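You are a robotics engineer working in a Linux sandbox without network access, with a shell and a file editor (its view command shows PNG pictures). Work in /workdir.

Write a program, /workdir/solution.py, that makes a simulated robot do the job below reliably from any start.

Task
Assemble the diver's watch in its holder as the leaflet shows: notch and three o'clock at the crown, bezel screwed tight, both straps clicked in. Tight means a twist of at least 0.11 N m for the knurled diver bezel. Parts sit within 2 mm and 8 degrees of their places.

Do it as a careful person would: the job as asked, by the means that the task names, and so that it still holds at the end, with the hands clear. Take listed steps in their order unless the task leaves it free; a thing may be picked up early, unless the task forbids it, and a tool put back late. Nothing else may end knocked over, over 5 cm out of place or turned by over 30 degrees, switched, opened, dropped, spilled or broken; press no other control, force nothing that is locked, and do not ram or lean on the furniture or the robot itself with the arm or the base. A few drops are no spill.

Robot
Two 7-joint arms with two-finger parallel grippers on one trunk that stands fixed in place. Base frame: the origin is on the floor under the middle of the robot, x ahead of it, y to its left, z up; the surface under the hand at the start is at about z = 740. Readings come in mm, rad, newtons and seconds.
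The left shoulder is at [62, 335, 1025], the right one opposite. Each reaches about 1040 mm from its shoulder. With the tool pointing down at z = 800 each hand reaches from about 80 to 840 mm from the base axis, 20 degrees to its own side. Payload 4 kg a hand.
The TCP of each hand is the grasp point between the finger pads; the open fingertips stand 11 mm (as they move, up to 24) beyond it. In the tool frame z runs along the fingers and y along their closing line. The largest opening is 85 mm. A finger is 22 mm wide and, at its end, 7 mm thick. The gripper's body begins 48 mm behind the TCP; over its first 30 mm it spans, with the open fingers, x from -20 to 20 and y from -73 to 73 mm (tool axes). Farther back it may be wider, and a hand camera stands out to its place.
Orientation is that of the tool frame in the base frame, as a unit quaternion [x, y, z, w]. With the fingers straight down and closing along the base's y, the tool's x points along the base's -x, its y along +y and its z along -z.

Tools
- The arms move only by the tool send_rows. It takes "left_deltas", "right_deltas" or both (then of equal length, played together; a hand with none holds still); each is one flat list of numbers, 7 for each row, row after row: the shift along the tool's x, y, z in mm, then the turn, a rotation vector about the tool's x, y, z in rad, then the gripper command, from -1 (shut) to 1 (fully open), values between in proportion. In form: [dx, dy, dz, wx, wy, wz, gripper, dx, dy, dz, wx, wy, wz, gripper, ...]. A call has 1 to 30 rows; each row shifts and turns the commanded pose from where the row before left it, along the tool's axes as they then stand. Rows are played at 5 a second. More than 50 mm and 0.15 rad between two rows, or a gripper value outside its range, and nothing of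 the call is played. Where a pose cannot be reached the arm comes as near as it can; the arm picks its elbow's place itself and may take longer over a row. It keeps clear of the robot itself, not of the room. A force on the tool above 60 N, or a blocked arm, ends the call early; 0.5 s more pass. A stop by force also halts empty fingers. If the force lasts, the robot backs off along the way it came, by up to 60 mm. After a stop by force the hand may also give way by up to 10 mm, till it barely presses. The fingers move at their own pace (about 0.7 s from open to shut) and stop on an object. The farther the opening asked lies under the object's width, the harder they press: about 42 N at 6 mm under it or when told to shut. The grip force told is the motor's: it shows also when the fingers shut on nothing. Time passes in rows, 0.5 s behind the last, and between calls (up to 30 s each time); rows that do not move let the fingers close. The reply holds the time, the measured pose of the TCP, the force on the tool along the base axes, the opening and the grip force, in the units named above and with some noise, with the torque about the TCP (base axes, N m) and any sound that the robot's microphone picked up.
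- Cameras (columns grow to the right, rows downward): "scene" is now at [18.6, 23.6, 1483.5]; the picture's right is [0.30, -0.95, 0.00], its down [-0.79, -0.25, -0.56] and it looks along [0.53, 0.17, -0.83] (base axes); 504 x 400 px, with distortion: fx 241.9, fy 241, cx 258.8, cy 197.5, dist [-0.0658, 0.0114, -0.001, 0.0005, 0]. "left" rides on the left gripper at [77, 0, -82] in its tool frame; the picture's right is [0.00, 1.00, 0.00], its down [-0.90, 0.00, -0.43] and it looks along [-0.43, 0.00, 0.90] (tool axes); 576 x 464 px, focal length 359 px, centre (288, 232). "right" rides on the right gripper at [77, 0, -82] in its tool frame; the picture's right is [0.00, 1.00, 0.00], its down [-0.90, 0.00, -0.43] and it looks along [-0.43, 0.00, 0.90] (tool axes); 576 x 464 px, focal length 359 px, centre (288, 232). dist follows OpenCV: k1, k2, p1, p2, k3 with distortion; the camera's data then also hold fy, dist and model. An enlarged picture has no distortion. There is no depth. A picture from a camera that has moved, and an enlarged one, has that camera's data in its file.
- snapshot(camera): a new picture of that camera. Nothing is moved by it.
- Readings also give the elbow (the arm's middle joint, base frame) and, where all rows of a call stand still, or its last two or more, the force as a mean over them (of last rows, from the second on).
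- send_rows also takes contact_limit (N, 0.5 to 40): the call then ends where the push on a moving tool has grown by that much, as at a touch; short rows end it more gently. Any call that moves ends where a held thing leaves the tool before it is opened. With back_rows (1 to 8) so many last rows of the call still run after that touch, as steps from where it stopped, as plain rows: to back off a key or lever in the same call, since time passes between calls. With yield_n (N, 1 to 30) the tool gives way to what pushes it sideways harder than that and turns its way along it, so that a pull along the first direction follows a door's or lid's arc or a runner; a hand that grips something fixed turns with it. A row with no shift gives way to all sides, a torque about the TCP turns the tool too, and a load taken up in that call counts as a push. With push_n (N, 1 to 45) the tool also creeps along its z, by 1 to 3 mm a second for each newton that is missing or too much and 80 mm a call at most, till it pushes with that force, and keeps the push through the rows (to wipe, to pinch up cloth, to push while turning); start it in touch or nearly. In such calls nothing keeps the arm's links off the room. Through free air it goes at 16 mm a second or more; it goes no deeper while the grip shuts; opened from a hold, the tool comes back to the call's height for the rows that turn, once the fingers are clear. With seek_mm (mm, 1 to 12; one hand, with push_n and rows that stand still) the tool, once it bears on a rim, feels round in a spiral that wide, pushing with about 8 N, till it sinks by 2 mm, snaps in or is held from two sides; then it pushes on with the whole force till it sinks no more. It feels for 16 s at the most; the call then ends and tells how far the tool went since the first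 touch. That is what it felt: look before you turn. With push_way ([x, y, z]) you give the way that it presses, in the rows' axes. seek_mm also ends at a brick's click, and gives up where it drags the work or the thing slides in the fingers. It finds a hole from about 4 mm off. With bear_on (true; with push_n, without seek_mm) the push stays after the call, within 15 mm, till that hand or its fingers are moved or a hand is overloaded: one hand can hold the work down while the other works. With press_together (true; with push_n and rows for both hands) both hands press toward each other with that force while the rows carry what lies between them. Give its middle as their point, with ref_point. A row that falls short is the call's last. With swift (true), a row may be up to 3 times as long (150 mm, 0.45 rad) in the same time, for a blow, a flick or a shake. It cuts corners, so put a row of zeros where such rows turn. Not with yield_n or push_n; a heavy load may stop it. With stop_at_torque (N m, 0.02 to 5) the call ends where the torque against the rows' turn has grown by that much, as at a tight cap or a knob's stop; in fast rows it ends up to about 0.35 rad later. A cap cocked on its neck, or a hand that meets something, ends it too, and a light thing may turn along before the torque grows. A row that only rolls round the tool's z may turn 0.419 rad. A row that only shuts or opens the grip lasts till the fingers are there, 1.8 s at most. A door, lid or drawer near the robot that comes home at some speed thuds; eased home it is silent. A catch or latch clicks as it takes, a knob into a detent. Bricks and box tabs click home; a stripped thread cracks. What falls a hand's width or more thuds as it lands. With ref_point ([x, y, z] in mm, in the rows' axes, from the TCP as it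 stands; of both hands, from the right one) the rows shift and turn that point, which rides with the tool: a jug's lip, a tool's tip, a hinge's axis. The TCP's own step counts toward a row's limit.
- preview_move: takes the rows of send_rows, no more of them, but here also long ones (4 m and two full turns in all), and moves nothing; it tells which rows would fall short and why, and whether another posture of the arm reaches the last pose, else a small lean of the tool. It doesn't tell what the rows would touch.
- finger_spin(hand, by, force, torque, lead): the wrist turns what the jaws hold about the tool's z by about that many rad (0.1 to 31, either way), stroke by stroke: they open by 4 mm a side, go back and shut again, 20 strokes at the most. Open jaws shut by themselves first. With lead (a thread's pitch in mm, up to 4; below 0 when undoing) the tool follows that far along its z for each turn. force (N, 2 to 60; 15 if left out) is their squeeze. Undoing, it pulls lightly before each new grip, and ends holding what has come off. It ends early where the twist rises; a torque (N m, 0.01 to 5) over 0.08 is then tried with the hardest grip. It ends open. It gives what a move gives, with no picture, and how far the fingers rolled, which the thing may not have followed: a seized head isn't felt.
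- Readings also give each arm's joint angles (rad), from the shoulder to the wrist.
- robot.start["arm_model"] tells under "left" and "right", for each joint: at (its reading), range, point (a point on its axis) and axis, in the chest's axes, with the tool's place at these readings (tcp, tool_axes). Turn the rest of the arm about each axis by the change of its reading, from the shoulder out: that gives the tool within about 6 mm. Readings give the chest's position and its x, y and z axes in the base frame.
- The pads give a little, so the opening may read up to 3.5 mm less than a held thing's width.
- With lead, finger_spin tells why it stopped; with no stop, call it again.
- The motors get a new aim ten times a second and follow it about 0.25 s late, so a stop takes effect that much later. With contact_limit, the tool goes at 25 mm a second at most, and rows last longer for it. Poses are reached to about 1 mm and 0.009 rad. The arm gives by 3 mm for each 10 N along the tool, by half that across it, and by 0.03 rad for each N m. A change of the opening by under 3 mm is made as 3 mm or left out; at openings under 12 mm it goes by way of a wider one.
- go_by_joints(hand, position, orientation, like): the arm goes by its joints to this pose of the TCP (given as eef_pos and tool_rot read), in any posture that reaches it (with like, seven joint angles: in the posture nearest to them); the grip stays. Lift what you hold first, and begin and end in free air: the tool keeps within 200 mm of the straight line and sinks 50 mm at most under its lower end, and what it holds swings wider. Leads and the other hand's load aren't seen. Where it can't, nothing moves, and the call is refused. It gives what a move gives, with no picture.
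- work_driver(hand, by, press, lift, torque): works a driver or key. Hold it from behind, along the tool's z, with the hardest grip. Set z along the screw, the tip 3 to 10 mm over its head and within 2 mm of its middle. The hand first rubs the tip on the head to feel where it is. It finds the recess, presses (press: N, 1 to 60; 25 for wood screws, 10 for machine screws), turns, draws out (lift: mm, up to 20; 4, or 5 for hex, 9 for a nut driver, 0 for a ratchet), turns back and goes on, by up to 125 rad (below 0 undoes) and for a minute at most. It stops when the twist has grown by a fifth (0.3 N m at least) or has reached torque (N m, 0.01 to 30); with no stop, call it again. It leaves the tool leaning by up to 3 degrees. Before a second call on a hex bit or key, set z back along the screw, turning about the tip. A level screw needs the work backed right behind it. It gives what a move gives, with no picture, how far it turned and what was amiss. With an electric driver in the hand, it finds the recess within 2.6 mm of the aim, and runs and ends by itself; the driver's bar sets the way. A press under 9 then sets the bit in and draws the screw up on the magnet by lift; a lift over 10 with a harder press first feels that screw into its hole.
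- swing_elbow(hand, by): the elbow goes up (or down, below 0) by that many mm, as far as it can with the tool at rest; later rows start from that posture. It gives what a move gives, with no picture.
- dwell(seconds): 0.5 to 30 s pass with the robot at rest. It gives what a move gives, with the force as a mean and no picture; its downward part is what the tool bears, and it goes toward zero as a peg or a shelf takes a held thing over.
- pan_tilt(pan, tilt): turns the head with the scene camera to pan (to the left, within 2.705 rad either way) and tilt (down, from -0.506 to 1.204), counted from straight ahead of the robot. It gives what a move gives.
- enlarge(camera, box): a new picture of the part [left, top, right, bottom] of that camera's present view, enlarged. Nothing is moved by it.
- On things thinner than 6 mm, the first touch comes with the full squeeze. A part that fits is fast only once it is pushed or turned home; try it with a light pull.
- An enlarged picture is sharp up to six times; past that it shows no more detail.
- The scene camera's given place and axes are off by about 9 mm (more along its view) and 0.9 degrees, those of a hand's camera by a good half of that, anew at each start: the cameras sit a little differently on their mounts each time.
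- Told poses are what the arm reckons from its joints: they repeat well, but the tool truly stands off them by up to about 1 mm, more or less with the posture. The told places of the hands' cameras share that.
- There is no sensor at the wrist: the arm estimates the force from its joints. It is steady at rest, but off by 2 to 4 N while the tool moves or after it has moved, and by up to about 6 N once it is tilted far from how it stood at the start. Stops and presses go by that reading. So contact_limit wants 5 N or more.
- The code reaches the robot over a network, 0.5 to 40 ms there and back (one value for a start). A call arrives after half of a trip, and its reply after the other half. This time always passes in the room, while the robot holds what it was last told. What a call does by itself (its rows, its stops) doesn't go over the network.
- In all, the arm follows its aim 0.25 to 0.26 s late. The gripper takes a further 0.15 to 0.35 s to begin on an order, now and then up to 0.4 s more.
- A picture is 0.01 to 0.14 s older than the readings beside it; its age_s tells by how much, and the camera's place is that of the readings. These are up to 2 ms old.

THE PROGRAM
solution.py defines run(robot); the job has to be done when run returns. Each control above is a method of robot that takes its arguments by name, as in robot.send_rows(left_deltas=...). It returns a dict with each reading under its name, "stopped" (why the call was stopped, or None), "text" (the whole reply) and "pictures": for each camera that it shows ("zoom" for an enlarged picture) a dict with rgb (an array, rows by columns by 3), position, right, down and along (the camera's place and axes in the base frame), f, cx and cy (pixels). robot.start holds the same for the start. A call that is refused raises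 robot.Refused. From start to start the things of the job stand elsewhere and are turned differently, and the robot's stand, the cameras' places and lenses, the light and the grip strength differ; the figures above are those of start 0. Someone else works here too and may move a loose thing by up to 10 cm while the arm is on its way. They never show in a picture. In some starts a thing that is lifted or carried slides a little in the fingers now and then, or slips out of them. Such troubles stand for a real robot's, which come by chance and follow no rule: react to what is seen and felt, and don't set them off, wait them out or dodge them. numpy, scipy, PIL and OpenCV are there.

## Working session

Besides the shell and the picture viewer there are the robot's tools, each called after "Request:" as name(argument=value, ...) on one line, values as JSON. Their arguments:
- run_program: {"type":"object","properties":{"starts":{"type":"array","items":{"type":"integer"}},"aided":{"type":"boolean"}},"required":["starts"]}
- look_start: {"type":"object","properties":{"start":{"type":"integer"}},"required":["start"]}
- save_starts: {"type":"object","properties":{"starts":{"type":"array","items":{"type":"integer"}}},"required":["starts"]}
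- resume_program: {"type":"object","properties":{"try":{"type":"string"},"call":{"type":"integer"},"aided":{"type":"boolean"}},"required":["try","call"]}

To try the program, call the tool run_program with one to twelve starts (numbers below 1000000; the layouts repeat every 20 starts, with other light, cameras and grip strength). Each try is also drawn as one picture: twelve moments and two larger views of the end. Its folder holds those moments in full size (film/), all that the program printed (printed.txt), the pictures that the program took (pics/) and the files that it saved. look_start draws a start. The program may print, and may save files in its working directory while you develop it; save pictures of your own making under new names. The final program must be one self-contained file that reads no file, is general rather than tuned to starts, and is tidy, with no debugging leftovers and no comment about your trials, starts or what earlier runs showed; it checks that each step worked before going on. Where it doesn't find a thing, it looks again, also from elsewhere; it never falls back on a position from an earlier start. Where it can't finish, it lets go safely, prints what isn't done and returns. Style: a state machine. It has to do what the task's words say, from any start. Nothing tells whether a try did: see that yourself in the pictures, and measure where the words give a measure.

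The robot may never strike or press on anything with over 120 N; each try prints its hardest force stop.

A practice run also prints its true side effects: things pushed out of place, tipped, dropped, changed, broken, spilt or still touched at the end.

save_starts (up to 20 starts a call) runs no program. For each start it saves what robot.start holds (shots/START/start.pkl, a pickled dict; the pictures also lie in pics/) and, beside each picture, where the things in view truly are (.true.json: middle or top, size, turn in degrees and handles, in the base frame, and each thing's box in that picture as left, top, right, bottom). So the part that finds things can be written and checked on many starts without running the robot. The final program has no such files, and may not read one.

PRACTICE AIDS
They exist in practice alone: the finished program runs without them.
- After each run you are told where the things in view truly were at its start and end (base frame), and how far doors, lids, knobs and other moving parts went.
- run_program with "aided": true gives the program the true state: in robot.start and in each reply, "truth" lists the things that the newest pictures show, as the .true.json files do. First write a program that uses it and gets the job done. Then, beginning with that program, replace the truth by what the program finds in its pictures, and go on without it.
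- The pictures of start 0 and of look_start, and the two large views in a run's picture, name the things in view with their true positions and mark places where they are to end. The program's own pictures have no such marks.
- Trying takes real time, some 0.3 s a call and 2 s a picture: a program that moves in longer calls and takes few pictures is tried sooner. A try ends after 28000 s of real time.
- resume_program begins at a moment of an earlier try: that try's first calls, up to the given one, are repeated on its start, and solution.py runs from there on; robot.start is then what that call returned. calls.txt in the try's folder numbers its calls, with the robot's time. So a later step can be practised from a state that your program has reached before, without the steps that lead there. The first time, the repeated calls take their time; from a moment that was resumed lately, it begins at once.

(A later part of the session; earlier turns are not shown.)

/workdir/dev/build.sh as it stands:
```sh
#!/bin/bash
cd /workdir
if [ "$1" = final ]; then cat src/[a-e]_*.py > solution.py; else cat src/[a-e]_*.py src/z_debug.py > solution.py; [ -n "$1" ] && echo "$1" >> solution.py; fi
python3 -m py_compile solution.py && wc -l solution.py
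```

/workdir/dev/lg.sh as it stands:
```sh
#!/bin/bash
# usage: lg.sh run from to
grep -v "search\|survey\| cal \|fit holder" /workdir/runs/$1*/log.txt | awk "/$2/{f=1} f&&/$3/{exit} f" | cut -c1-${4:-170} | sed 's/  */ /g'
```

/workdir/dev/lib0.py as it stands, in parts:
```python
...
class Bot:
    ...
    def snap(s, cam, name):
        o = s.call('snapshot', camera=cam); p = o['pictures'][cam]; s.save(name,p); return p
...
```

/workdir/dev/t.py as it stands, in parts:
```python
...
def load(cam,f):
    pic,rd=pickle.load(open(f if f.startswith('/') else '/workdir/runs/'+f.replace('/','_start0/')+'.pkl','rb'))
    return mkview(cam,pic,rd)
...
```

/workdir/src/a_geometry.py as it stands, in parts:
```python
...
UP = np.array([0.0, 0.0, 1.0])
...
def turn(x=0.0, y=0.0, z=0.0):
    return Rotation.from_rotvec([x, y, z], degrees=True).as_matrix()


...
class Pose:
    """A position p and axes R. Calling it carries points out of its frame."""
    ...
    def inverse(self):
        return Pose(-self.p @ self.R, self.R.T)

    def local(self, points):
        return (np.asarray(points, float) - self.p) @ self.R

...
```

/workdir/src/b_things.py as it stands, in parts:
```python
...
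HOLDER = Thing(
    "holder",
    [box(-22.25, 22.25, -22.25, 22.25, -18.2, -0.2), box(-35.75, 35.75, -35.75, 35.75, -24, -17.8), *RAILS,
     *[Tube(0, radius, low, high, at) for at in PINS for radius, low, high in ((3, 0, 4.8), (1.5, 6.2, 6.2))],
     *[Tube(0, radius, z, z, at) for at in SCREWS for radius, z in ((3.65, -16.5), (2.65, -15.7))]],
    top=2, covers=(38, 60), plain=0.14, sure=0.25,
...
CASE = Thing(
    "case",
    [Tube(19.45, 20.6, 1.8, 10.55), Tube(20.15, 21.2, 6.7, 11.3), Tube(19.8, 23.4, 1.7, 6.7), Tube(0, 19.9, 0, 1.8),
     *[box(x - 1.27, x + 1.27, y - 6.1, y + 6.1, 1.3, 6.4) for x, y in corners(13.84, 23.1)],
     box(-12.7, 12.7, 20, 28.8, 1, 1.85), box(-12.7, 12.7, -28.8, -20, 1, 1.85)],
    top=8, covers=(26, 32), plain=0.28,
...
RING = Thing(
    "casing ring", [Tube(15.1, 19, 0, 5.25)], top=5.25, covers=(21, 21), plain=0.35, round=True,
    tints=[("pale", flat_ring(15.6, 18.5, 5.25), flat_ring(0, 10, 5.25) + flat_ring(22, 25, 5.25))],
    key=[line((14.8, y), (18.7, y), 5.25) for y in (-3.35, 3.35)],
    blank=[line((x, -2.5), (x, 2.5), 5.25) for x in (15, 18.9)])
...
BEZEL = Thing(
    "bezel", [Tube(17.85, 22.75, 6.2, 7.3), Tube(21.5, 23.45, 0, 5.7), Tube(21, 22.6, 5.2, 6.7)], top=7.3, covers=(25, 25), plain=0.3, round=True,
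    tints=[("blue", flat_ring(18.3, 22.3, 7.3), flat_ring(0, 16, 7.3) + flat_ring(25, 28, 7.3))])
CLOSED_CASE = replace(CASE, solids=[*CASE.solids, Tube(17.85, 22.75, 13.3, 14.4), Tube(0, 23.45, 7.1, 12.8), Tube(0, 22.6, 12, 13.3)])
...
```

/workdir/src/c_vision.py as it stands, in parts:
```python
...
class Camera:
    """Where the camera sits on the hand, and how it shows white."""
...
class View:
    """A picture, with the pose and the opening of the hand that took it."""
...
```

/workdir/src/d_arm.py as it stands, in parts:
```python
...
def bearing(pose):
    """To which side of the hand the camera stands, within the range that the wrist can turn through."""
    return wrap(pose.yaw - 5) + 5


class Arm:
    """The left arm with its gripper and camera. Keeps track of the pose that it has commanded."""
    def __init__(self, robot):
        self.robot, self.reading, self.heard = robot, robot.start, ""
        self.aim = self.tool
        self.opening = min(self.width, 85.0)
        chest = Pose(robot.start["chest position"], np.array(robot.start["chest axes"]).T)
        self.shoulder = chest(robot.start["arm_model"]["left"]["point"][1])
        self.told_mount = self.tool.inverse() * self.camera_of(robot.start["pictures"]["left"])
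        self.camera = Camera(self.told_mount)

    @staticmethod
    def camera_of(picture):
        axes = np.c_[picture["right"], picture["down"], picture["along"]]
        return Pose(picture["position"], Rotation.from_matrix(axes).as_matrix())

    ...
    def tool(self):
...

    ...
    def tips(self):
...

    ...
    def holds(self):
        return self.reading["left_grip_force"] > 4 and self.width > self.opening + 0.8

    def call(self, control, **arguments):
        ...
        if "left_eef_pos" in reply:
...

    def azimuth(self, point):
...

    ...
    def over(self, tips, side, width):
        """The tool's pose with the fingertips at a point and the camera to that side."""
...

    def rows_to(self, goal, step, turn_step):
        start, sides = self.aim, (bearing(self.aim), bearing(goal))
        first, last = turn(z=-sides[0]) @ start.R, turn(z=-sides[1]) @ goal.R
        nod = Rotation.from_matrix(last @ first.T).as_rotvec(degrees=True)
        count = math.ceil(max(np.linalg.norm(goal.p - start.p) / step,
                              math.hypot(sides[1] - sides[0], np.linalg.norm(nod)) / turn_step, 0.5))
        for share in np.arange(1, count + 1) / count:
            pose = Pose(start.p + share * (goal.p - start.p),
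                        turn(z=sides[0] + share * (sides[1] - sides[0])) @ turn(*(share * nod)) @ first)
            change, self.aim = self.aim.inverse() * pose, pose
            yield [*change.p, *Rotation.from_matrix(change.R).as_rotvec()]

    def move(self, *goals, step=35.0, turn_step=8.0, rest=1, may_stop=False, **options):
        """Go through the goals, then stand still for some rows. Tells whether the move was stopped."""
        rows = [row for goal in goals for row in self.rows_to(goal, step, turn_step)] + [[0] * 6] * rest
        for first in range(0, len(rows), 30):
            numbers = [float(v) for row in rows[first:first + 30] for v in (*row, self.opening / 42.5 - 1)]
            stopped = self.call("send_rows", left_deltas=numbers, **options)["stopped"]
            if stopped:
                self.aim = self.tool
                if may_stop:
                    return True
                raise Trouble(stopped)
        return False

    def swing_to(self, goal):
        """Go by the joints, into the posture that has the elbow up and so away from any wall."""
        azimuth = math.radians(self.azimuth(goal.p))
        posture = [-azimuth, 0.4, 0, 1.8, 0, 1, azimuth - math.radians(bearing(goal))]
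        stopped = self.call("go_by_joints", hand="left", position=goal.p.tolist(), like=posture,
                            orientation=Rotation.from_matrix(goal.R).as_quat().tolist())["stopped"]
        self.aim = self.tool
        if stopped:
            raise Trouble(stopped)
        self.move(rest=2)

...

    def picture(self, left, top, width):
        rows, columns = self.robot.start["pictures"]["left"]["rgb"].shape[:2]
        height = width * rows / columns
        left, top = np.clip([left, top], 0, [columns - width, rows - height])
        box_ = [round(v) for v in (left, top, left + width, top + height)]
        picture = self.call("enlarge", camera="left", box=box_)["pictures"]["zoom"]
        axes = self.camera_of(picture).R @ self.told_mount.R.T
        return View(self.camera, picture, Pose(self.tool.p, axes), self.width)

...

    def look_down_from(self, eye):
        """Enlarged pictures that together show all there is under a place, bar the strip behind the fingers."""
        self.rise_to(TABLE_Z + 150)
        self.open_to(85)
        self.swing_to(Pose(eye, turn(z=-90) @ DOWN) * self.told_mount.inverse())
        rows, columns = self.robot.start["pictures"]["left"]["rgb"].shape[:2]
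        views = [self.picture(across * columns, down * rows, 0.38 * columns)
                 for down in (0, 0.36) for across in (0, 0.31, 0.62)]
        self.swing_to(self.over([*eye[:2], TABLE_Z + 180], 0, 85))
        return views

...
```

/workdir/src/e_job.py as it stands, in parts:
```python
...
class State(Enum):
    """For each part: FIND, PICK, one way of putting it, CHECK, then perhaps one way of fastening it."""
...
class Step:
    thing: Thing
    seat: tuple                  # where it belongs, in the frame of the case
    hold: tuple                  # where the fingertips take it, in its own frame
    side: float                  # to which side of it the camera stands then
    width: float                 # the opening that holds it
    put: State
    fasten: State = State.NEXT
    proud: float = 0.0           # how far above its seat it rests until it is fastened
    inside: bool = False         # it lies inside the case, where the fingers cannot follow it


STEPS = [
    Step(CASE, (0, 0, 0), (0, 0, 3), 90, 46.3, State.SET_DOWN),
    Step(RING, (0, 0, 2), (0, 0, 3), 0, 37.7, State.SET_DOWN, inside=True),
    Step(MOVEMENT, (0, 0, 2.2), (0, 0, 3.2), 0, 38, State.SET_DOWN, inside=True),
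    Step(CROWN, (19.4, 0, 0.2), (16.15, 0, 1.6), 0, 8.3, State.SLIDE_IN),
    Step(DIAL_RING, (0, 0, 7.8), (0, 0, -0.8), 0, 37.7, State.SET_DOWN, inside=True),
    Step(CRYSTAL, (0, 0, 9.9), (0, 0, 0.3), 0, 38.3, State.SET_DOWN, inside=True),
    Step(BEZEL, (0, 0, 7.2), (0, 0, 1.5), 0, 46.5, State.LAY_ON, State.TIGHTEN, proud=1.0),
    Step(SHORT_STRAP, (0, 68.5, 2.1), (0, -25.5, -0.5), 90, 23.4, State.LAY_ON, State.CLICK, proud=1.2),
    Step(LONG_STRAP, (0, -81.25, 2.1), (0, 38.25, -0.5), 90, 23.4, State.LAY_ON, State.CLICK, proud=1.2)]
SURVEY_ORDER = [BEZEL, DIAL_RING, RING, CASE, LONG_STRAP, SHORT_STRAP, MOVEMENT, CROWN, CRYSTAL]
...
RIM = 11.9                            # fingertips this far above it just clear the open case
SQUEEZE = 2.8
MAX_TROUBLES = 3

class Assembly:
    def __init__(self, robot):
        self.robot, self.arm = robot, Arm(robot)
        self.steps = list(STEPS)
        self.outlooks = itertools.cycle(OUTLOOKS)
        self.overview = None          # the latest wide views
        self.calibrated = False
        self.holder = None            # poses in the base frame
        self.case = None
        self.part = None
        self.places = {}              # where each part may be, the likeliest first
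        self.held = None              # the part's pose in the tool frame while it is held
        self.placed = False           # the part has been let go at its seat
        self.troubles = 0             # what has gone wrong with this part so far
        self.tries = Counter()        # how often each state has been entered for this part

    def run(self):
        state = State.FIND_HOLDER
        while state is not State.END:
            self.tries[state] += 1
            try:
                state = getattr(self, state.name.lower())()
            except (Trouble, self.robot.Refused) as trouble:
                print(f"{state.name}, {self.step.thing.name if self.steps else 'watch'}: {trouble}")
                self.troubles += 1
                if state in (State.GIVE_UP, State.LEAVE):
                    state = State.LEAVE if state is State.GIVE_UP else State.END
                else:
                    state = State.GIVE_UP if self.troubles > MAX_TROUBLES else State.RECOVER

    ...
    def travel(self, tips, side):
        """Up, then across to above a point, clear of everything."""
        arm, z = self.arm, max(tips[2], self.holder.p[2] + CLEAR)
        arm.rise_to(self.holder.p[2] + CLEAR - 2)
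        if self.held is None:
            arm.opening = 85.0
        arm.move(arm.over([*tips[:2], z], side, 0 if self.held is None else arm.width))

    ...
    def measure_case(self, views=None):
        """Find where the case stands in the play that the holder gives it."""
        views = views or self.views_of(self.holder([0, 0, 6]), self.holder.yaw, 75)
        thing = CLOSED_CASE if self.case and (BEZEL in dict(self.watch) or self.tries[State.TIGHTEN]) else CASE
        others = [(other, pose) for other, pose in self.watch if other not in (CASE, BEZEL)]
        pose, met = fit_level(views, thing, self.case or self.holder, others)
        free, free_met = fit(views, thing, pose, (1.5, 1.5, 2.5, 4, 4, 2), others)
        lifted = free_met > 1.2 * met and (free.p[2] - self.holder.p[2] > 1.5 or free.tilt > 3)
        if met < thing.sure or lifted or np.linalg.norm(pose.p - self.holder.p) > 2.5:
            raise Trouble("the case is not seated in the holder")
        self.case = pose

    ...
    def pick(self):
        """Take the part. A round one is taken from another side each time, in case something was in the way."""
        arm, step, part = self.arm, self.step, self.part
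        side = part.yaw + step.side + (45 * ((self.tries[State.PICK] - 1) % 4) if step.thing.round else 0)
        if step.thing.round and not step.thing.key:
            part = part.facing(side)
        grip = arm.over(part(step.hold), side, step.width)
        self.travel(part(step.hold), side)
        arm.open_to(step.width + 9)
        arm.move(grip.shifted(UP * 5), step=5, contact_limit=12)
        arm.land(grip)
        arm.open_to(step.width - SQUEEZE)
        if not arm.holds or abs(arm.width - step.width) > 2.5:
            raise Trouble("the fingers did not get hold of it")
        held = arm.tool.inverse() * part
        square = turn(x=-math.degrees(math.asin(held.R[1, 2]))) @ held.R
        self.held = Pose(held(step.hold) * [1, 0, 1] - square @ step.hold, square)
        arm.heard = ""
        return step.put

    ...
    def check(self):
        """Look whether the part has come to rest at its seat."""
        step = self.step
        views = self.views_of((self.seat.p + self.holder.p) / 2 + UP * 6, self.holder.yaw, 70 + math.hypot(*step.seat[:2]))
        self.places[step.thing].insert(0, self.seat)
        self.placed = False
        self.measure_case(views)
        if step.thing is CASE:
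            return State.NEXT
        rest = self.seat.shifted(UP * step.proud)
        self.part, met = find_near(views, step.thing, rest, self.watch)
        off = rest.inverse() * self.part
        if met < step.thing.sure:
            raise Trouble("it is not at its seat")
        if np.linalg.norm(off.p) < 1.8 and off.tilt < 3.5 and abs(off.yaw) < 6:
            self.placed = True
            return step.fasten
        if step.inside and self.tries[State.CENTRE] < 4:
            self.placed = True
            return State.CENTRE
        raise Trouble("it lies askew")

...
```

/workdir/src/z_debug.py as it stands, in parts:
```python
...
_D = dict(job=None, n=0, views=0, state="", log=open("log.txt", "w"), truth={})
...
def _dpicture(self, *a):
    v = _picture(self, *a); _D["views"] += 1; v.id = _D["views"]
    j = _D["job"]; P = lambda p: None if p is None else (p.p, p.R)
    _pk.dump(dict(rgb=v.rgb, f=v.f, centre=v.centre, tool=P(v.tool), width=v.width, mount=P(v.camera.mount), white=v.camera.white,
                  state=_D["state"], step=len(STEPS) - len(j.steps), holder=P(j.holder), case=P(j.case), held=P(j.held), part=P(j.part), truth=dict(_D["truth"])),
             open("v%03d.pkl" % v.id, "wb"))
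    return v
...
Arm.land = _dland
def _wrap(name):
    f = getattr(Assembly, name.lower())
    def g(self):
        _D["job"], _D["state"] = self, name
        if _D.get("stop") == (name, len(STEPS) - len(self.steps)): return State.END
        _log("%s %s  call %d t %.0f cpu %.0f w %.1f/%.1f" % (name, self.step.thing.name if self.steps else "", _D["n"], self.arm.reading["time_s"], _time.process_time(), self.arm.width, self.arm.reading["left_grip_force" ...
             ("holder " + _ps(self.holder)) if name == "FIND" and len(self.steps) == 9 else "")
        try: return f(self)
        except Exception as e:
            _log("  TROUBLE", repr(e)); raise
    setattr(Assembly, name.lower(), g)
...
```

```bash
cd /workdir; dev/lg.sh 031 "^SLIDE_IN" "^FIND dial" | cut -c1-200; grep "^[A-Z]\|T stemmed" runs/031*/log.txt | cut -c1-120 | sed -n 30,75p; grep -n "crown\| t [0-9]" runs/015*/printed.txt | cut -c1-90 | head -70
```

```text
SLIDE_IN crown call 167 t 230 cpu 38 w 8.3/29.0 
 . 168 tips [106.58 84.03 20.75] b -8.2 F [-0.8 0.5 -1.5] Mz -0.08 w 8.3 29.5
 T stemmed diver crown [606.0, 65.0, 788.0] -97.0 0 [784.0, 793.0]
 T strap parts board [506.0, 38.0, 752.0] -99.0 0 [740.0, 765.0]
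 . 169 tips [52.43 0.03 23.35] b 0.3 F [ 1.5 1.6 -0.5] Mz -0.05 w 8.3 29.6
 T stemmed diver crown [520.0, 119.0, 791.0] -88.0 0 [787.0, 795.0]
 fit crown [38] [35.72 -0.52 21.99] yaw 1.7 tilt 0.1 met 0.57 moved [-0.55 0.09 -0.05] [ 0.02 -0.09 -1.53]
 fit crown [38] [36.11 -0.52 22.41] yaw 1.9 tilt 0.8 met 0.65 moved [-0.19 0.01 -0.72] [ 0. 0.78 -1.81]
 . 171 tips [56.67 -0.51 1.25] b -0.9 F [0. 0.5 1. ] Mz -0.05 w 8.3 29.1
 T stemmed diver crown [520.0, 115.0, 769.0] -89.0 0 [765.0, 773.0]
 . 172 tips [53.37 0.2 1.45] b -0.9 F [2. 0.1 0.4] Mz -0.05 w 8.3 29.5
 T stemmed diver crown [520.0, 118.0, 769.0] -89.0 0 [765.0, 773.0]
 land 1 [ 0.02 -0.1 -0.14] F [ 0.1 -2. 0.4]
 . 173 tips [53.47 0.2 1.35] b -0.9 F [2.06 0.08 0.33] Mz -0.05 w 8.3 29.0
 . 174 tips [50.97 0.1 1.35] b -0.9 F [ 1.78 -0.2 0.07] Mz -0.08 w 8.3 29.5
 T stemmed diver crown [520.0, 120.0, 769.0] -89.0 0 [765.0, 773.0]
 . 175 tips [48.87 -0.5 1.25] b -0.9 F [ 2.43 -0.39 0.37] Mz -0.08 w 8.3 29.3
 T notched casing ring [520.0, 156.0, 768.0] -90.0 0 [766.0, 771.0]
 T stemmed diver crown [520.0, 122.0, 769.0] -89.0 0 [765.0, 773.0]
 . 176 tips [46.67 0. 1.25] b -0.9 F [1.51 0.31 0.33] Mz -0.08 w 8.3 29.3
 T steel diver case [520.0, 156.0, 770.0] -90.0 0 [764.0, 775.0]
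 T blue dial movement [520.0, 156.0, 770.0] -90.0 0 [766.0, 773.0]
 T stemmed diver crown [520.0, 124.0, 769.0] -89.0 0 [765.0, 773.0]
 . 177 tips [44.27 -0.1 1.45] b -0.9 F [1.05 0.06 0.43] Mz -0.11 w 8.3 29.1
 T stemmed diver crown [520.0, 127.0, 769.0] -89.0 0 [765.0, 773.0]
 . 178 tips [42.47 -0.4 1.25] b -0.9 F [ 1.12 -0.29 0.37] Mz -0.12 w 8.3 29.4
 T notched casing ring [520.0, 156.0, 768.0] -91.0 0 [766.0, 771.0]
 T stemmed diver crown [520.0, 129.0, 769.0] -89.0 0 [765.0, 773.0]
 . 179 tips [39.47 -0.1 1.05] b -0.9 F [ 1.03 -0.15 0.67] Mz -0.14 w 8.3 29.2
 T stemmed diver crown [520.0, 132.0, 769.0] -89.0 0 [765.0, 773.0]
 . 180 tips [37.77 -0.49 1.35] b -0.9 F [0.81 0.67 0.62] Mz -0.14 w 8.3 29.0
 T steel diver case [520.0, 156.0, 770.0] -91.0 0 [764.0, 775.0]
 T blue dial movement [520.0, 156.0, 770.0] -91.0 0 [766.0, 773.0]
 T stemmed diver crown [519.0, 133.0, 769.0] -89.0 0 [765.0, 773.0]
 . 181 tips [34.87 -0.49 1.25] b -0.9 F [0.51 0.43 0.44] Mz -0.12 w 8.3 29.3
 T steel diver case [520.0, 156.0, 770.0] -90.0 0 [764.0, 775.0]
 T blue dial movement [520.0, 156.0, 770.0] -90.0 0 [766.0, 773.0]
 T stemmed diver crown [520.0, 136.0, 769.0] -89.0 0 [765.0, 773.0]
 . 182 tips [34.4 -0.86 1.35] b -1.0 F [ 2.51 1.03 -0.06] Mz -0.13 w 8.3 28.7
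 T steel diver case [520.0, 156.0, 770.0] -90.0 0 [764.0, 776.0]
 T notched casing ring [520.0, 156.0, 769.0] -90.0 0 [766.0, 771.0]
 T stemmed diver crown [519.0, 137.0, 769.0] -90.0 0 [765.0, 773.0]
 . 183 tips [34.47 -0.83 1.65] b -1.2 F [ 5.74 1.35 -0.26] Mz -0.14 w 8.3 28.8
 T steel diver case [520.0, 156.0, 770.0] -90.0 1 [764.0, 776.0]
 T notched casing ring [520.0, 156.0, 769.0] -90.0 1 [766.0, 771.0]
 T blue dial movement [520.0, 156.0, 770.0] -90.0 1 [766.0, 774.0]
 T stemmed diver crown [519.0, 137.0, 769.0] -90.0 1 [765.0, 774.0]
 . 184 tips [34.87 -1.69 1.35] b -1.0 F [1.5 0.5 0.3] Mz -0.12 w 8.3 29.4
 T steel diver case [519.0, 156.0, 770.0] -91.0 0 [764.0, 776.0]
 T notched casing ring [519.0, 156.0, 769.0] -92.0 0 [766.0, 771.0]
 T blue dial movement [519.0, 156.0, 770.0] -91.0 0 [766.0, 773.0]
 T stemmed diver crown [518.0, 136.0, 769.0] -90.0 0 [764.0, 773.0]
 . 185 tips [34.87 -1.69 1.4 ] b -1.0 F [0.78 0.19 0.73] Mz -0.11 w 16.4 0.2
 T steel diver case [519.0, 156.0, 770.0] -91.0 0 [764.0, 775.0]
 T notched casing ring [519.0, 156.0, 768.0] -92.0 0 [766.0, 771.0]
 T stemmed diver crown [519.0, 136.0, 768.0] -93.0 9 [763.0, 774.0]
CHECK crown call 185 t 250 cpu 38 w 16.4/0.2 
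 fit case [39, 40] [-0.45 -0.8 0. ] yaw -1.0 tilt 0.0 met 0.50 moved [-0.1 -0.63 0. ] [-0. 0. -1.24]
 fit case [39, 40] [-0.44 -0.82 0.03] yaw -0.8 tilt 0.3 met 0.51 moved [ 0.01 -0.01 0.03] [-0.31 -0. 0.15]
 fit crown [39, 40] [19.01 -1.52 0.08] yaw -1.6 tilt 0.4 met 0.35 moved [ 0.07 -0.39 -0.12] [ 0.08 0.35 -0.7 ]
 fit crown [39, 40] [18.72 -1.57 -0.04] yaw -2.1 tilt 2.9 met 0.39 moved [-0.22 -0.44 -1.24] [ 0.54 2.88 -1.16]
 fit crown [39, 40] [18.77 -1.58 0.29] yaw -1.6 tilt 3.5 met 0.37 moved [-0.17 -0.46 -4.91] [ 0.56 3.44 -0.69]
 fit crown [39, 40] [19.34 -0.8 9.57] yaw -2.4 tilt 1.1 met 0.17 moved [0.39 0.33 0.37] [-0.41 -0.97 -1.42]
NEXT crown call 190 t 254 cpu 40 w 85.3/0.1 
      T stemmed diver crown [607.0, 64.0, 763.0] -96.0 0 [759.0, 768.0]
SLIDE_IN crown  call 167 t 230 cpu 38 w 8.3/29.0 
      T stemmed diver crown [606.0, 65.0, 788.0] -97.0 0 [784.0, 793.0]
      T stemmed diver crown [520.0, 119.0, 791.0] -88.0 0 [787.0, 795.0]
      T stemmed diver crown [520.0, 115.0, 769.0] -89.0 0 [765.0, 773.0]
      T stemmed diver crown [520.0, 118.0, 769.0] -89.0 0 [765.0, 773.0]
      T stemmed diver crown [520.0, 120.0, 769.0] -89.0 0 [765.0, 773.0]
      T stemmed diver crown [520.0, 122.0, 769.0] -89.0 0 [765.0, 773.0]
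      T stemmed diver crown [520.0, 124.0, 769.0] -89.0 0 [765.0, 773.0]
      T stemmed diver crown [520.0, 127.0, 769.0] -89.0 0 [765.0, 773.0]
      T stemmed diver crown [520.0, 129.0, 769.0] -89.0 0 [765.0, 773.0]
      T stemmed diver crown [520.0, 132.0, 769.0] -89.0 0 [765.0, 773.0]
      T stemmed diver crown [519.0, 133.0, 769.0] -89.0 0 [765.0, 773.0]
      T stemmed diver crown [520.0, 136.0, 769.0] -89.0 0 [765.0, 773.0]
      T stemmed diver crown [519.0, 137.0, 769.0] -90.0 0 [765.0, 773.0]
      T stemmed diver crown [519.0, 137.0, 769.0] -90.0 1 [765.0, 774.0]
      T stemmed diver crown [518.0, 136.0, 769.0] -90.0 0 [764.0, 773.0]
      T stemmed diver crown [519.0, 136.0, 768.0] -93.0 9 [763.0, 774.0]
CHECK crown  call 185 t 250 cpu 38 w 16.4/0.2 
NEXT crown  call 190 t 254 cpu 40 w 85.3/0.1 
FIND dial ring  call 190 t 254 cpu 40 w 85.3/0.1 
PICK dial ring  call 194 t 258 cpu 40 w 85.3/0.1 
SET_DOWN dial ring  call 202 t 269 cpu 40 w 38.5/19.8 
CHECK dial ring  call 212 t 281 cpu 40 w 46.3/0.1 
NEXT dial ring  call 217 t 284 cpu 42 w 85.3/0.1 
FIND crystal  call 217 t 284 cpu 42 w 85.3/0.1 
PICK crystal  call 221 t 289 cpu 43 w 85.3/0.0 
SET_DOWN crystal  call 229 t 300 cpu 43 w 38.0/20.3 
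CHECK crystal  call 241 t 313 cpu 43 w 46.8/0.0 
NEXT crystal  call 246 t 316 cpu 45 w 84.8/0.0 
FIND bezel  call 246 t 316 cpu 45 w 84.8/0.0 
PICK bezel  call 250 t 321 cpu 46 w 84.8/0.2 
LAY_ON bezel  call 261 t 336 cpu 46 w 46.8/19.9 
CHECK bezel  call 279 t 355 cpu 46 w 54.3/0.1 
TIGHTEN bezel  call 284 t 358 cpu 50 w 85.3/0.1 
      T stemmed diver crown [519.0, 136.0, 768.0] -92.0 9 [763.0, 774.0]
      T stemmed diver crown [519.0, 135.0, 769.0] -94.0 9 [763.0, 774.0]
      T stemmed diver crown [519.0, 136.0, 768.0] -94.0 9 [763.0, 774.0]
      T stemmed diver crown [518.0, 136.0, 768.0] -94.0 9 [763.0, 774.0]
      T stemmed diver crown [520.0, 136.0, 768.0] -92.0 9 [763.0, 774.0]
      T stemmed diver crown [519.0, 136.0, 768.0] -94.0 9 [763.0, 774.0]
      T stemmed diver crown [519.0, 136.0, 768.0] -92.0 9 [763.0, 774.0]
      T stemmed diver crown [520.0, 136.0, 768.0] -93.0 9 [763.0, 774.0]
      T stemmed diver crown [520.0, 136.0, 768.0] -92.0 9 [763.0, 774.0]
      T stemmed diver crown [519.0, 136.0, 768.0] -92.0 9 [763.0, 774.0]
      T stemmed diver crown [520.0, 136.0, 768.0] -92.0 9 [763.0, 774.0]
2:oring at t 163.7 [479.   338.15 780.5 ] err [-0.2  -0.15 -0.08] [ 9.72 -2.36  2.22] F [1
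4:oring grip t 165.5 [479.1  337.95 780.7 ] err [-0.1  -0.35  0.12] [ 2.54 -3.09  2.22] F 
6:oring lifted t 167.2 [479.5  338.25 810.7 ] err [ 0.3  -0.05  0.12] [ 2.54 -3.09  2.22] 
8:oring over t 169.1 [521.5  155.25 817.7 ] err [ 0.17 -0.08 -0.78] [ 1.41  1.41 -2.83] F 
12:       stemmed diver crown [520.0, 136.0, 768.0] -90.0 5 [763.0, 774.0]
15:oring down t 172.6 [521.6  155.35 798.5 ] err [0.27 0.02 0.02] [ 4.24  1.41 -2.83] F [0
19:       stemmed diver crown [520.0, 136.0, 768.0] -90.0 6 [763.0, 774.0]
21:oring let go t 174.2 [521.6  155.35 798.5 ] err [0.27 0.02 0.02] [ 4.24  1.41 -2.83] F 
25:       stemmed diver crown [520.0, 136.0, 768.0] -90.0 7 [763.0, 774.0]
28:crys at t 179.8 [430.7  272.15 781.4 ] err [-0.1   0.05 -0.29] [ 5.63 -0.54 -2.14] F [1
30:crys grip t 181.3 [430.7  272.15 781.6 ] err [-0.1   0.05 -0.09] [ 5.63 -0.54 -2.14] F 
32:crys lifted t 183.1 [431.1  272.35 811.8 ] err [0.3  0.25 0.11] [ 5.63 -0.54 -2.14] F [
34:crys over t 184.8 [520.7  154.95 818.3 ] err [-0.63 -0.38 -0.19] [ 5.65  0.   -1.41] F 
37:       stemmed diver crown [520.0, 136.0, 768.0] -90.0 7 [763.0, 774.0]
41:crys down t 187.2 [521.3  155.35 798.4 ] err [-0.03  0.02 -0.09] [ 5.65  0.   -1.41] F 
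44:       stemmed diver crown [520.0, 136.0, 768.0] -90.0 9 [763.0, 774.0]
47:crys let go t 188.7 [521.3  155.35 798.4 ] err [-0.03  0.02 -0.09] [ 5.65  0.   -1.41] 
51:       stemmed diver crown [520.0, 136.0, 768.0] -90.0 9 [763.0, 774.0]
55:bezel at t 195.7 [596.1  -12.05 782.5 ] err [ 0.2   0.15 -0.33] [ 4.12 -1.74  1.37] F [
57:bezel grip t 197.4 [596.2  -12.55 782.7 ] err [ 0.3  -0.35 -0.13] [ 4.12 -1.74  1.37] F
59:bezel lifted t 199.1 [596.7  -12.25 812.5 ] err [ 0.8  -0.05 -0.33] [ 4.12 -1.74  1.37]
64:       stemmed diver crown [520.0, 136.0, 768.0] -90.0 9 [763.0, 774.0]
68:down 0 t 203.2 [521.5  155.05 800.4 ] err [ 0.17 -0.28 -0.03] [ 5.66 -2.83 -0.  ] F [1.
71:       stemmed diver crown [520.0, 136.0, 768.0] -90.0 9 [763.0, 774.0]
75:down 1 t 204.4 [521.4  155.25 798.5 ] err [ 0.07 -0.08  0.27] [ 5.66 -2.83 -0.  ] F [0.
78:       stemmed diver crown [520.0, 136.0, 768.0] -90.0 9 [763.0, 774.0]
82:down 2 t 205.5 [521.5  155.35 798.  ] err [0.17 0.02 1.97] [ 7.07 -1.41  1.41] F [0.04,
85:       stemmed diver crown [520.0, 136.0, 768.0] -90.0 9 [763.0, 774.0]
115:       stemmed diver crown [519.0, 133.0, 768.0] -89.0 9 [762.0, 774.0]
```

```bash
cd /workdir; ls runs/014*/*.png runs/016*/*.png; python3 dev/mont.py /tmp/m.png 2 1.0 4 runs/014*/crown_top.png runs/014*/crown_side.png 2>&1 | tail -1; cat dev/mont.py
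```

```text
runs/014_start0/crown_5.png
runs/014_start0/crown_side.png
runs/014_start0/crown_top.png
runs/014_start0/film.png
runs/014_start0/leaf.png
runs/016_start0/bezel_5.png
runs/016_start0/bezel_d0.png
runs/016_start0/bezel_d1.png
runs/016_start0/bezel_r.png
runs/016_start0/bezel_s0.png
runs/016_start0/bezel_s1.png
runs/016_start0/film.png
import cv2,numpy as np,sys
def mont(files,cols,out,scale=1.0,flip=False,label=True):
    ims=[]
    for f in files:
        a=cv2.imread(f) if isinstance(f,str) else f
        if a is None: a=np.zeros((464,576,3),np.uint8)
        if flip: a=a[::-1,::-1].copy()
        if scale!=1: a=cv2.resize(a,None,fx=scale,fy=scale,interpolation=cv2.INTER_AREA if scale<1 else cv2.INTER_CUBIC)
        if label and isinstance(f,str): cv2.putText(a,f.split('/')[-1][:-4],(4,14),0,0.5,(0,255,255),1,cv2.LINE_AA)
        ims.append(a)
    H=max(a.shape[0] for a in ims);W=max(a.shape[1] for a in ims)
    rows=(len(ims)+cols-1)//cols
    g=np.zeros((rows*H,cols*W,3),np.uint8)
    for i,a in enumerate(ims): g[i//cols*H:i//cols*H+a.shape[0],i%cols*W:i%cols*W+a.shape[1]]=a
    cv2.imwrite(out,g)
if __name__=='__main__':
    mont(sys.argv[5:],int(sys.argv[2]),sys.argv[1],float(sys.argv[3]),sys.argv[4]=='f')
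```

```bash
cd /workdir; python3 dev/mont.py /tmp/m.png 2 1.0 n runs/014*/crown_top.png runs/014*/crown_side.png runs/016*/bezel_s0.png runs/016*/bezel_s1.png
```

```text
(no output)
```

View /tmp/m.png

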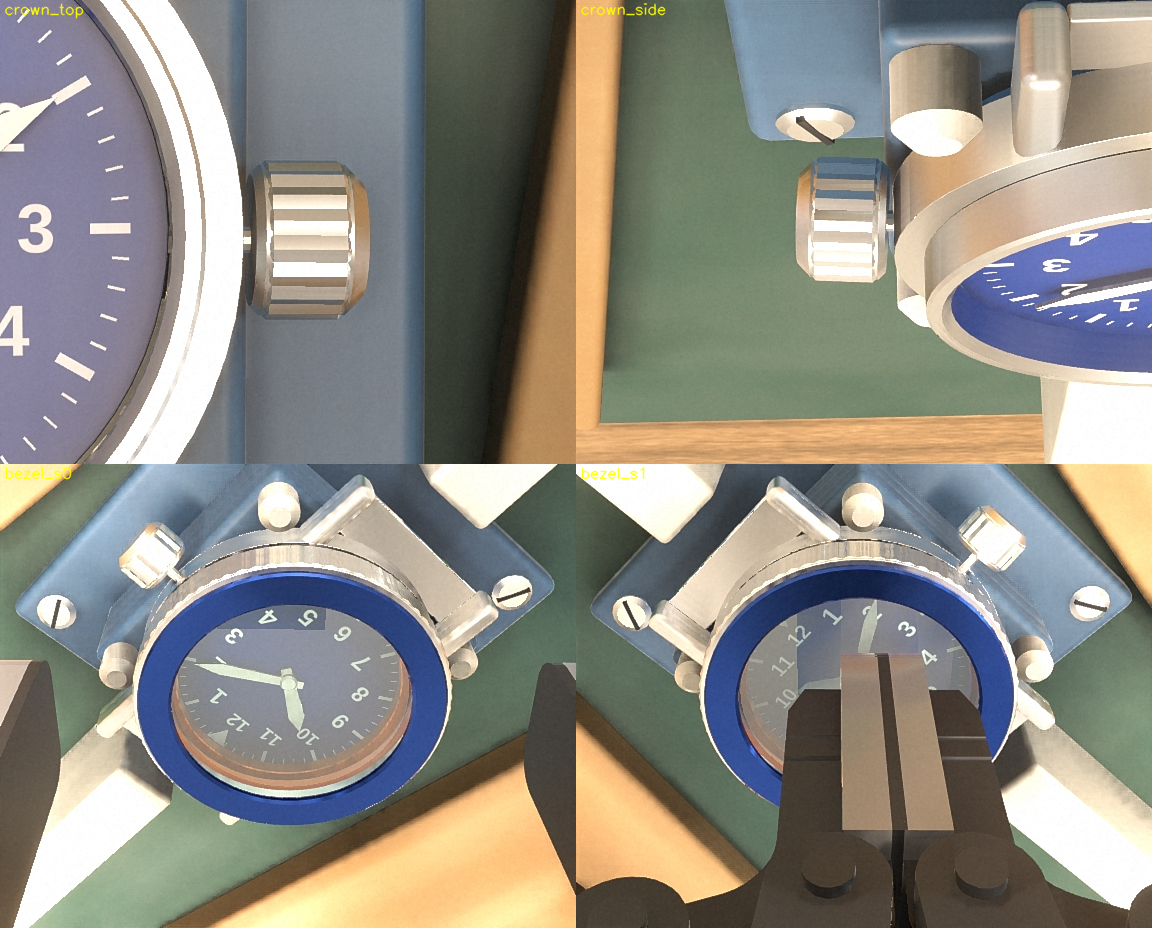

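```bash
cd /workdir; grep "elbow" runs/031*/log.txt | cut -c1-200; cat dev/fk.py | head -40; python3 - <<'E'
import pickle,glob
d=pickle.load(open(glob.glob('/workdir/shots/0/start.pkl')[0],'rb'))
print(d.keys()); print(d['arm_model']['left'])
E
```

```text
      elbow [27.0, 348.0, 1444.0] [ 416.7  180.4 1094.1] [0.354, -0.084, -0.211, 1.88, 0.265, 0.981, -0.679]
      elbow [327.0, 412.0, 1339.0] [546.9 363.8 810.3] [-0.278, 0.731, -0.326, 1.669, 0.305, 0.792, 1.384]
      elbow [308.0, 427.9, 1350.9] [516.7 382.4 810.2] [-0.353, 0.689, -0.358, 1.773, 0.337, 0.737, 1.389]
exec(open('/workdir/dev/t.py').read())
def fk(model,q):
    T=Pose((0,0,1024.8)); pts=[]
    for p,a,at,x in zip(model['point'],model['axis'],model['at'],q):
        pts.append(T(p)); R=Rotation.from_rotvec(np.array(a)*(x-at)).as_matrix()
        T=T*Pose(np.array(p)-R@p,R)
    return np.array(pts),T*Pose(model['tcp'],np.array(model['tool_axes']).T)
def ik(model,pose,like):
    def f(q):
        t=fk(model,q)[1]
        return np.r_[t.p-pose.p,300*Rotation.from_matrix(t.R@pose.R.T).as_rotvec(),0.3*(q-like)]
    return least_squares(f,np.array(like,float)).x
DOWN=np.diag([1.,-1,-1])
dict_keys(['stopped', 'text', 'time_s', 'left_eef_pos', 'left_tool_rot', 'left_wrist_force', 'left_moment', 'left_width', 'left_grip_force', 'left_joint angles', 'left_elbow', 'right_eef_pos', 'right_tool_rot', 'right_wrist_force', 'right_moment', 'right_width', 'right_grip_force', 'right_joint angles', 'right_elbow', 'chest position', 'chest axes', 'head pan, tilt', 'pictures', 'arm_model'])
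{'at': [0.40963, 0.60179, 0.93707, 1.3741, -0.48084, 1.4022, -2.62044], 'range': [[-3.05433, 3.05433], [-2.19911, 2.19911], [-3.05433, 3.05433], [0.03491, 2.53073], [-3.05433, 3.05433], [-2.04204, 2.04204], [-3.05433, 3.05433]], 'point': [[60.0, 330.0, -128.4], [62.1, 334.9, 0.0], [173.9, 293.4, 173.4], [285.6, 240.8, 343.9], [466.2, 337.8, 306.1], [556.9, 389.6, 288.3], [557.0, 389.5, 120.9]], 'axis': [[0.0, 0.0, -1.0], [0.3982, 0.9173, 0.0], [0.5193, -0.2254, 0.8243], [-0.3735, 0.8077, 0.4562], [0.8554, 0.4902, -0.1676], [-0.4972, 0.8677, 0.0002], [0.0001, 0.0003, -1.0]], 'slides': [False, False, False, False, False, False, False], 'tcp': [557.0, 389.5, -21.2], 'tool_axes': [[-1.0, 0.0008, -0.0001], [0.0008, 1.0, 0.0003], [0.0001, 0.0003, -1.0]]}
```

```bash
cd /workdir; python3 - <<'E'
import re
p='src/d_arm.py'; s=open(p).read()
s=s.replace('''        self.told_mount = self.tool.inverse() * self.camera_of(robot.start["pictures"]["left"])
        self.camera = Camera(self.told_mount)
''','''        picture = robot.start["pictures"]["left"]
        self.told_mount = self.tool.inverse() * self.camera_of(picture)
        self.camera = Camera(self.told_mount)
        self.frame = np.array(picture["rgb"].shape[1::-1])
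        self.focus, self.centre = picture["f"], np.array([picture["cx"], picture["cy"]])
''')
s=s.replace('''        return self.reading["left_grip_force"] > 4 and self.width > self.opening + 0.8
''','''        return self.reading["left_grip_force"] > 5 and self.width > 3
''')
old=s[s.index('    def rows_to('):s.index('    def move(')]
new='''    def way_to(self, goal, step, turn_step):
        """Evenly spaced poses from the commanded one to a goal, turning the way that the wrist can."""
        start, sides = self.aim, (bearing(self.aim), bearing(goal))
        first, last = turn(z=-sides[0]) @ start.R, turn(z=-sides[1]) @ goal.R
        nod = Rotation.from_matrix(last @ first.T).as_rotvec(degrees=True)
        count = math.ceil(max(np.linalg.norm(goal.p - start.p) / step,
                              math.hypot(sides[1] - sides[0], np.linalg.norm(nod)) / turn_step, 0.5))
        return [Pose(start.p + share * (goal.p - start.p),
                     turn(z=sides[0] + share * (sides[1] - sides[0])) @ turn(*(share * nod)) @ first)
                for share in np.arange(1, count + 1) / count]

    def rows_to(self, goal, step, turn_step):
        for pose in self.way_to(goal, step, turn_step):
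            change, self.aim = self.aim.inverse() * pose, pose
            yield [*change.p, *Rotation.from_matrix(change.R).as_rotvec()]

'''
s=s.replace(old,new)
s=s.replace('''    def swing_to(self, goal):''','''    def cross_to(self, goal):
        """Move in legs, and raise the elbow whenever a turn of the hand has swung it out towards the wall."""
        for leg in self.way_to(goal, 1000, 65):
            self.move(leg)
            elbow = Pose(self.shoulder, turn(z=self.azimuth(leg.p))).local(self.reading["left_elbow"])
            if elbow[1] > 25 and self.reading["left_elbow"][1] > self.shoulder[1]:
                self.call("swing_elbow", hand="left", by=40)

    def swing_to(self, goal):''')
old=s[s.index('    def picture('):s.index('    def look_down_from(')]
new='''    def picture(self, corner, share):
        """An enlarged picture of a share of the camera's view, from that corner on."""
        corner = np.clip(corner, 0, (1 - share) * self.frame)
        bounds = [round(v) for v in (*corner, *(corner + share * self.frame))]
        picture = self.call("enlarge", camera="left", box=bounds)["pictures"]["zoom"]
        axes = self.camera_of(picture).R @ self.told_mount.R.T
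        return View(self.camera, picture, Pose(self.tool.p, axes), self.width)

    def look(self, point, size):
        """An enlarged picture that shows at least size mm round a point."""
        seen = (self.tool * self.camera.mount).local(point)
        share = np.clip(self.focus * size / seen[2] / self.frame[1], 1 / 6, 1)
        return self.picture(self.centre + self.focus * seen[:2] / seen[2] - share * self.frame / 2, share)

'''
s=s.replace(old,new)
s=s.replace('''        rows, columns = self.robot.start["pictures"]["left"]["rgb"].shape[:2]
        views = [self.picture(across * columns, down * rows, 0.38 * columns)
                 for down in (0, 0.36) for across in (0, 0.31, 0.62)]
''','''        views = [self.picture(self.frame * [across, down], 0.38) for down in (0, 0.36) for across in (0, 0.31, 0.62)]
''')
open(p,'w').write(s)

p='src/e_job.py'; s=open(p).read()
s=s.replace('''    inside: bool = False         # it lies inside the case, where the fingers cannot follow it
''','''    inside: bool = False         # it lies inside the case, where the fingers cannot follow it
    squeeze: float = 2.8         # by how much the fingers are told to close beyond its width
''')
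s=s.replace("Step(RING, (0, 0, 2), (0, 0, 3),","Step(RING, (0, 0, 2), (0, 0, 2),")
s=s.replace("(0, 0, 2.2), (0, 0, 3.2),","(0, 0, 2.2), (0, 0, 2.4),")
s=s.replace("(0, 0, 9.9), (0, 0, 0.3),","(0, 0, 9.9), (0, 0, 0),")
s=s.replace("State.CLICK, proud=1.2),\n    Step(LONG","State.CLICK, proud=1.2, squeeze=6),\n    Step(LONG")
s=s.replace("SQUEEZE = 2.8\nMAX_TROUBLES = 3","MAX_TROUBLES = 4")
s=s.replace("step.width - SQUEEZE","step.width - step.squeeze")
s=s.replace("arm.move(arm.over([*tips[:2], z], side, 0 if self.held is None else arm.width))","arm.cross_to(arm.over([*tips[:2], z], side, 0 if self.held is None else arm.width))")
s=s.replace('''        grip = arm.over(part(step.hold), side, step.width)
''','''        lower = 0.5 * min(self.tries[State.PICK] - 1, 2) if step.inside else 0
        grip = arm.over(part(step.hold) - UP * lower, side, step.width)
''')
s=s.replace("if not arm.holds or abs(arm.width - step.width) > 2.5:","if not arm.holds or arm.width > step.width + 2.5:")
s=s.replace('''        thing = CLOSED_CASE if self.case and (BEZEL in dict(self.watch) or self.tries[State.TIGHTEN]) else CASE
''','''        closed = BEZEL in dict(self.watch) or self.step.thing is BEZEL and self.placed
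        thing = CLOSED_CASE if closed else CASE
''')
s=s.replace('''        self.placed = False
        self.measure_case(views)
        if step.thing is CASE:''','''        try:
            self.measure_case(views)
        finally:
            self.placed = False
        if step.thing is CASE:''')
s=s.replace('''    def run(self):
        state = State.FIND_HOLDER
''','''    def run(self, state=State.FIND_HOLDER):
''')
open(p,'w').write(s)

p='src/z_debug.py'; s=open(p).read()
s=s.replace('''        if _D.get("stop")''','''        _snap(self, name)
        if _D.get("stop")''')
s=s.replace('''def _wrap(name):''','''_P = lambda p: None if p is None else (p.p, p.R)
_Q = lambda p: None if p is None else Pose(*p)
def _snap(j, name):
    a = j.arm
    _pk.dump(dict(n=_D["n"], state=name, step=len(STEPS) - len(j.steps), holder=_P(j.holder), case=_P(j.case), part=_P(j.part), held=_P(j.held), placed=j.placed,
                  places={t.name: [_P(p) for p in ps] for t, ps in j.places.items()}, aim=_P(a.aim), opening=a.opening, shoulder=a.shoulder, told=_P(a.told_mount), mount=_P(a.camera.mount),
                  white=a.camera.white, frame=a.frame, focus=a.focus, centre=a.centre, heard=a.heard, tries={k.name: v for k, v in j.tries.items() if k.name != name}), open("snap.pkl", "ab"))
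def _restore(robot, d):
    _init = Arm.__init__
    def init(a, robot):
        a.robot, a.reading, a.heard = robot, robot.start, d["heard"]
        a.aim, a.opening, a.shoulder, a.told_mount = _Q(d["aim"]) or a.tool, d["opening"], d["shoulder"], _Q(d["told"])
        a.camera = Camera(_Q(d["mount"])); a.camera.white = d["white"]; a.frame, a.focus, a.centre = d["frame"], d["focus"], d["centre"]
    Arm.__init__ = init
    j = Assembly(robot); _D["n"] = d["n"]; _D["job"] = j
    j.steps = STEPS[d["step"]:]; j.calibrated = True
    j.holder, j.case, j.part, j.held, j.placed = _Q(d["holder"]), _Q(d["case"]), _Q(d["part"]), _Q(d["held"]), d["placed"]
    by = {t.name: t for t in SURVEY_ORDER + [HOLDER]}
    j.places = {by[k]: [_Q(p) for p in v] for k, v in d["places"].items()}
    j.tries = Counter({State[k]: v for k, v in d["tries"].items()})
    return j
def _resume(b):
    import base64
    d = _D["snap"] = _pk.loads(base64.b64decode(b))
    return lambda robot: _restore(robot, d).run(State[d["state"]])
def _wrap(name):''')
open(p,'w').write(s)
E
cat > dev/res.py <<'E'
# usage: res.py RUN STATE STEP [nth] : prints the line to append, and the call to stderr
import sys,pickle,glob,base64
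run,state,step=sys.argv[1:4]; nth=int(sys.argv[4]) if len(sys.argv)>4 else 0
out=[]
with open(glob.glob(f'/workdir/runs/{run}*/snap.pkl')[0],'rb') as f:
    while True:
        try: out.append(pickle.load(f))
        except EOFError: break
d=[x for x in out if x['state']==state and x['step']==int(step)][nth]
print('call',d['n'],file=sys.stderr)
print('run = _resume(%r)'%base64.b64encode(pickle.dumps(d)).decode())
E
sed -i 's/_picture(self, \*a); _D\["views"\]/_picture(self, *a); _D["views"]/' src/z_debug.py
dev/build.sh
```

```text
1443 solution.py
```

Request:
run_program(starts=[0,3], aided=true)

```text
start 0: the program ran to its end; ended at 369 s after 313 calls; force stops 0; side effects: none; picture: runs/032_start0/film.png
truly, at the start (base frame, mm): steel diver case middle [610.0, 238.0, 765.0], turned -101.0 degrees; notched casing ring middle [586.0, 318.0, 761.0], turned -101.0 degrees; blue dial movement middle [518.0, 255.0, 763.0], turned -101.0 degrees; stemmed diver crown middle [607.0, 64.0, 763.0], turned -99.0 degrees; orange dial ring middle [478.0, 338.0, 760.0], turned -101.0 degrees; knurled diver bezel middle [595.0, -12.0, 763.0], turned -99.0 degrees; short diver strap middle [470.0, 81.0, 762.0], turned -99.0 degrees; long diver strap middle [456.0, 10.0, 761.0], turned -99.0 degrees; case parts board middle [530.0, 290.0, 750.0], turned -101.0 degrees; strap parts board middle [507.0, 38.0, 752.0], turned -99.0 degrees; clock battery middle [407.0, -227.0, 761.0], turned -90.0 degrees; blue dial pan middle [570.0, -330.0, 760.0], turned -90.0 degrees; rubber shaft washer middle [407.0, -305.0, 760.0], turned -90.0 degrees; dial rest middle [570.0, -330.0, 746.0], turned -90.0 degrees; leaflet middle [833.0, 199.0, 873.0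], turned -95.0 degrees; washer board middle [407.0, -315.0, 750.0], turned -90.0 degrees
truly, at the end (base frame, mm): steel diver case middle [520.0, 155.0, 775.0], turned -134.0 degrees; notched casing ring middle [520.0, 155.0, 774.0], turned -132.0 degrees; blue dial movement middle [520.0, 155.0, 775.0], turned -135.0 degrees; stemmed diver crown middle [506.0, 142.0, 774.0], turned -132.0 degrees; orange dial ring middle [520.0, 155.0, 778.0], turned -145.0 degrees; thick diver crystal middle [520.0, 155.0, 781.0], turned -143.0 degrees; knurled diver bezel middle [520.0, 155.0, 781.0], turned -143.0 degrees; short diver strap middle [470.0, 81.0, 762.0], turned -99.0 degrees; long diver strap middle [456.0, 10.0, 761.0], turned -99.0 degrees; strap parts board middle [507.0, 38.0, 752.0], turned -99.0 degrees; case parts board middle [530.0, 290.0, 750.0], turned -101.0 degrees; blue dial pan middle [570.0, -330.0, 760.0], turned -90.0 degrees; dial rest middle [570.0, -330.0, 746.0], turned -90.0 degrees; brass shaft washer middle [407.0, -360.0, 760.0], turned -90.0 degrees; rubber shaft washer middle [407.0, -305.0, 760.0], turned -90.0 degrees; knurled shaft nut middle [407.0, -415.0, 762.0], turned -90.0 degrees
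CHECK, bezel: the case is not seated in the holder
LAY_ON, bezel: it catches on the case
RECOVER, bezel: the case is not seated in the holder
RECOVER, bezel: the case is not seated in the holder
RECOVER, bezel: the case is not seated in the holder
Not done: bezel, short strap, long strap

start 3: the program ran to its end; ended at 454 s after 329 calls; force stops 0; side effects: none; picture: runs/032_start3/film.png
truly, at the start (base frame, mm): steel diver case middle [619.0, 285.0, 765.0], turned -96.0 degrees; notched casing ring middle [588.0, 363.0, 761.0], turned -96.0 degrees; blue dial movement middle [526.0, 294.0, 763.0], turned -96.0 degrees; stemmed diver crown middle [608.0, 33.0, 763.0], turned -101.0 degrees; orange dial ring middle [479.0, 374.0, 760.0], turned -96.0 degrees; thick diver crystal middle [436.0, 303.0, 761.0], turned -96.0 degrees; knurled diver bezel middle [592.0, -43.0, 763.0], turned -101.0 degrees; short diver strap middle [472.0, 54.0, 762.0], turned -101.0 degrees; long diver strap middle [455.0, -16.0, 761.0], turned -101.0 degrees; case parts board middle [535.0, 330.0, 750.0], turned -96.0 degrees; strap parts board middle [506.0, 10.0, 752.0], turned -101.0 degrees; clock battery middle [407.0, -227.0, 761.0], turned -90.0 degrees; rubber shaft washer middle [407.0, -305.0, 760.0], turned -90.0 degrees; washer board middle [407.0, -315.0, 750.0], turned -90.0 degrees; leaflet middle [819.0, 226.0, 873.0], turned -84.0 degrees; brass shaft washer middle [407.0, -360.0, 760.0], turned -90.0 degrees
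truly, at the end (base frame, mm): steel diver case middle [520.0, 156.0, 770.0], turned -90.0 degrees; notched casing ring middle [520.0, 156.0, 768.0], turned -89.0 degrees; blue dial movement middle [520.0, 156.0, 770.0], turned -88.0 degrees; orange dial ring middle [479.0, 374.0, 760.0], turned -96.0 degrees; thick diver crystal middle [436.0, 303.0, 761.0], turned -96.0 degrees; knurled diver bezel middle [592.0, -43.0, 763.0], turned -101.0 degrees; short diver strap middle [472.0, 54.0, 762.0], turned -101.0 degrees; long diver strap middle [455.0, -16.0, 761.0], turned -101.0 degrees; case parts board middle [535.0, 330.0, 750.0], turned -96.0 degrees; strap parts board middle [506.0, 10.0, 752.0], turned -101.0 degrees; brass shaft washer middle [407.0, -360.0, 760.0], turned -90.0 degrees; rubber shaft washer middle [407.0, -305.0, 760.0], turned -90.0 degrees; knurled shaft nut middle [407.0, -415.0, 762.0], turned -90.0 degrees; leaflet middle [888.0, 241.0, 873.0], turned -87.0 degrees; washer board middle [407.0, -315.0, 750.0], turned -90.0 degrees; clock battery middle [407.0, -227.0, 761.0], turned -90.0 degrees
CHECK, crown: it lies askew
The crown is nowhere to be seen.
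Not done: crown, dial ring, crystal, bezel, short strap, long strap
```

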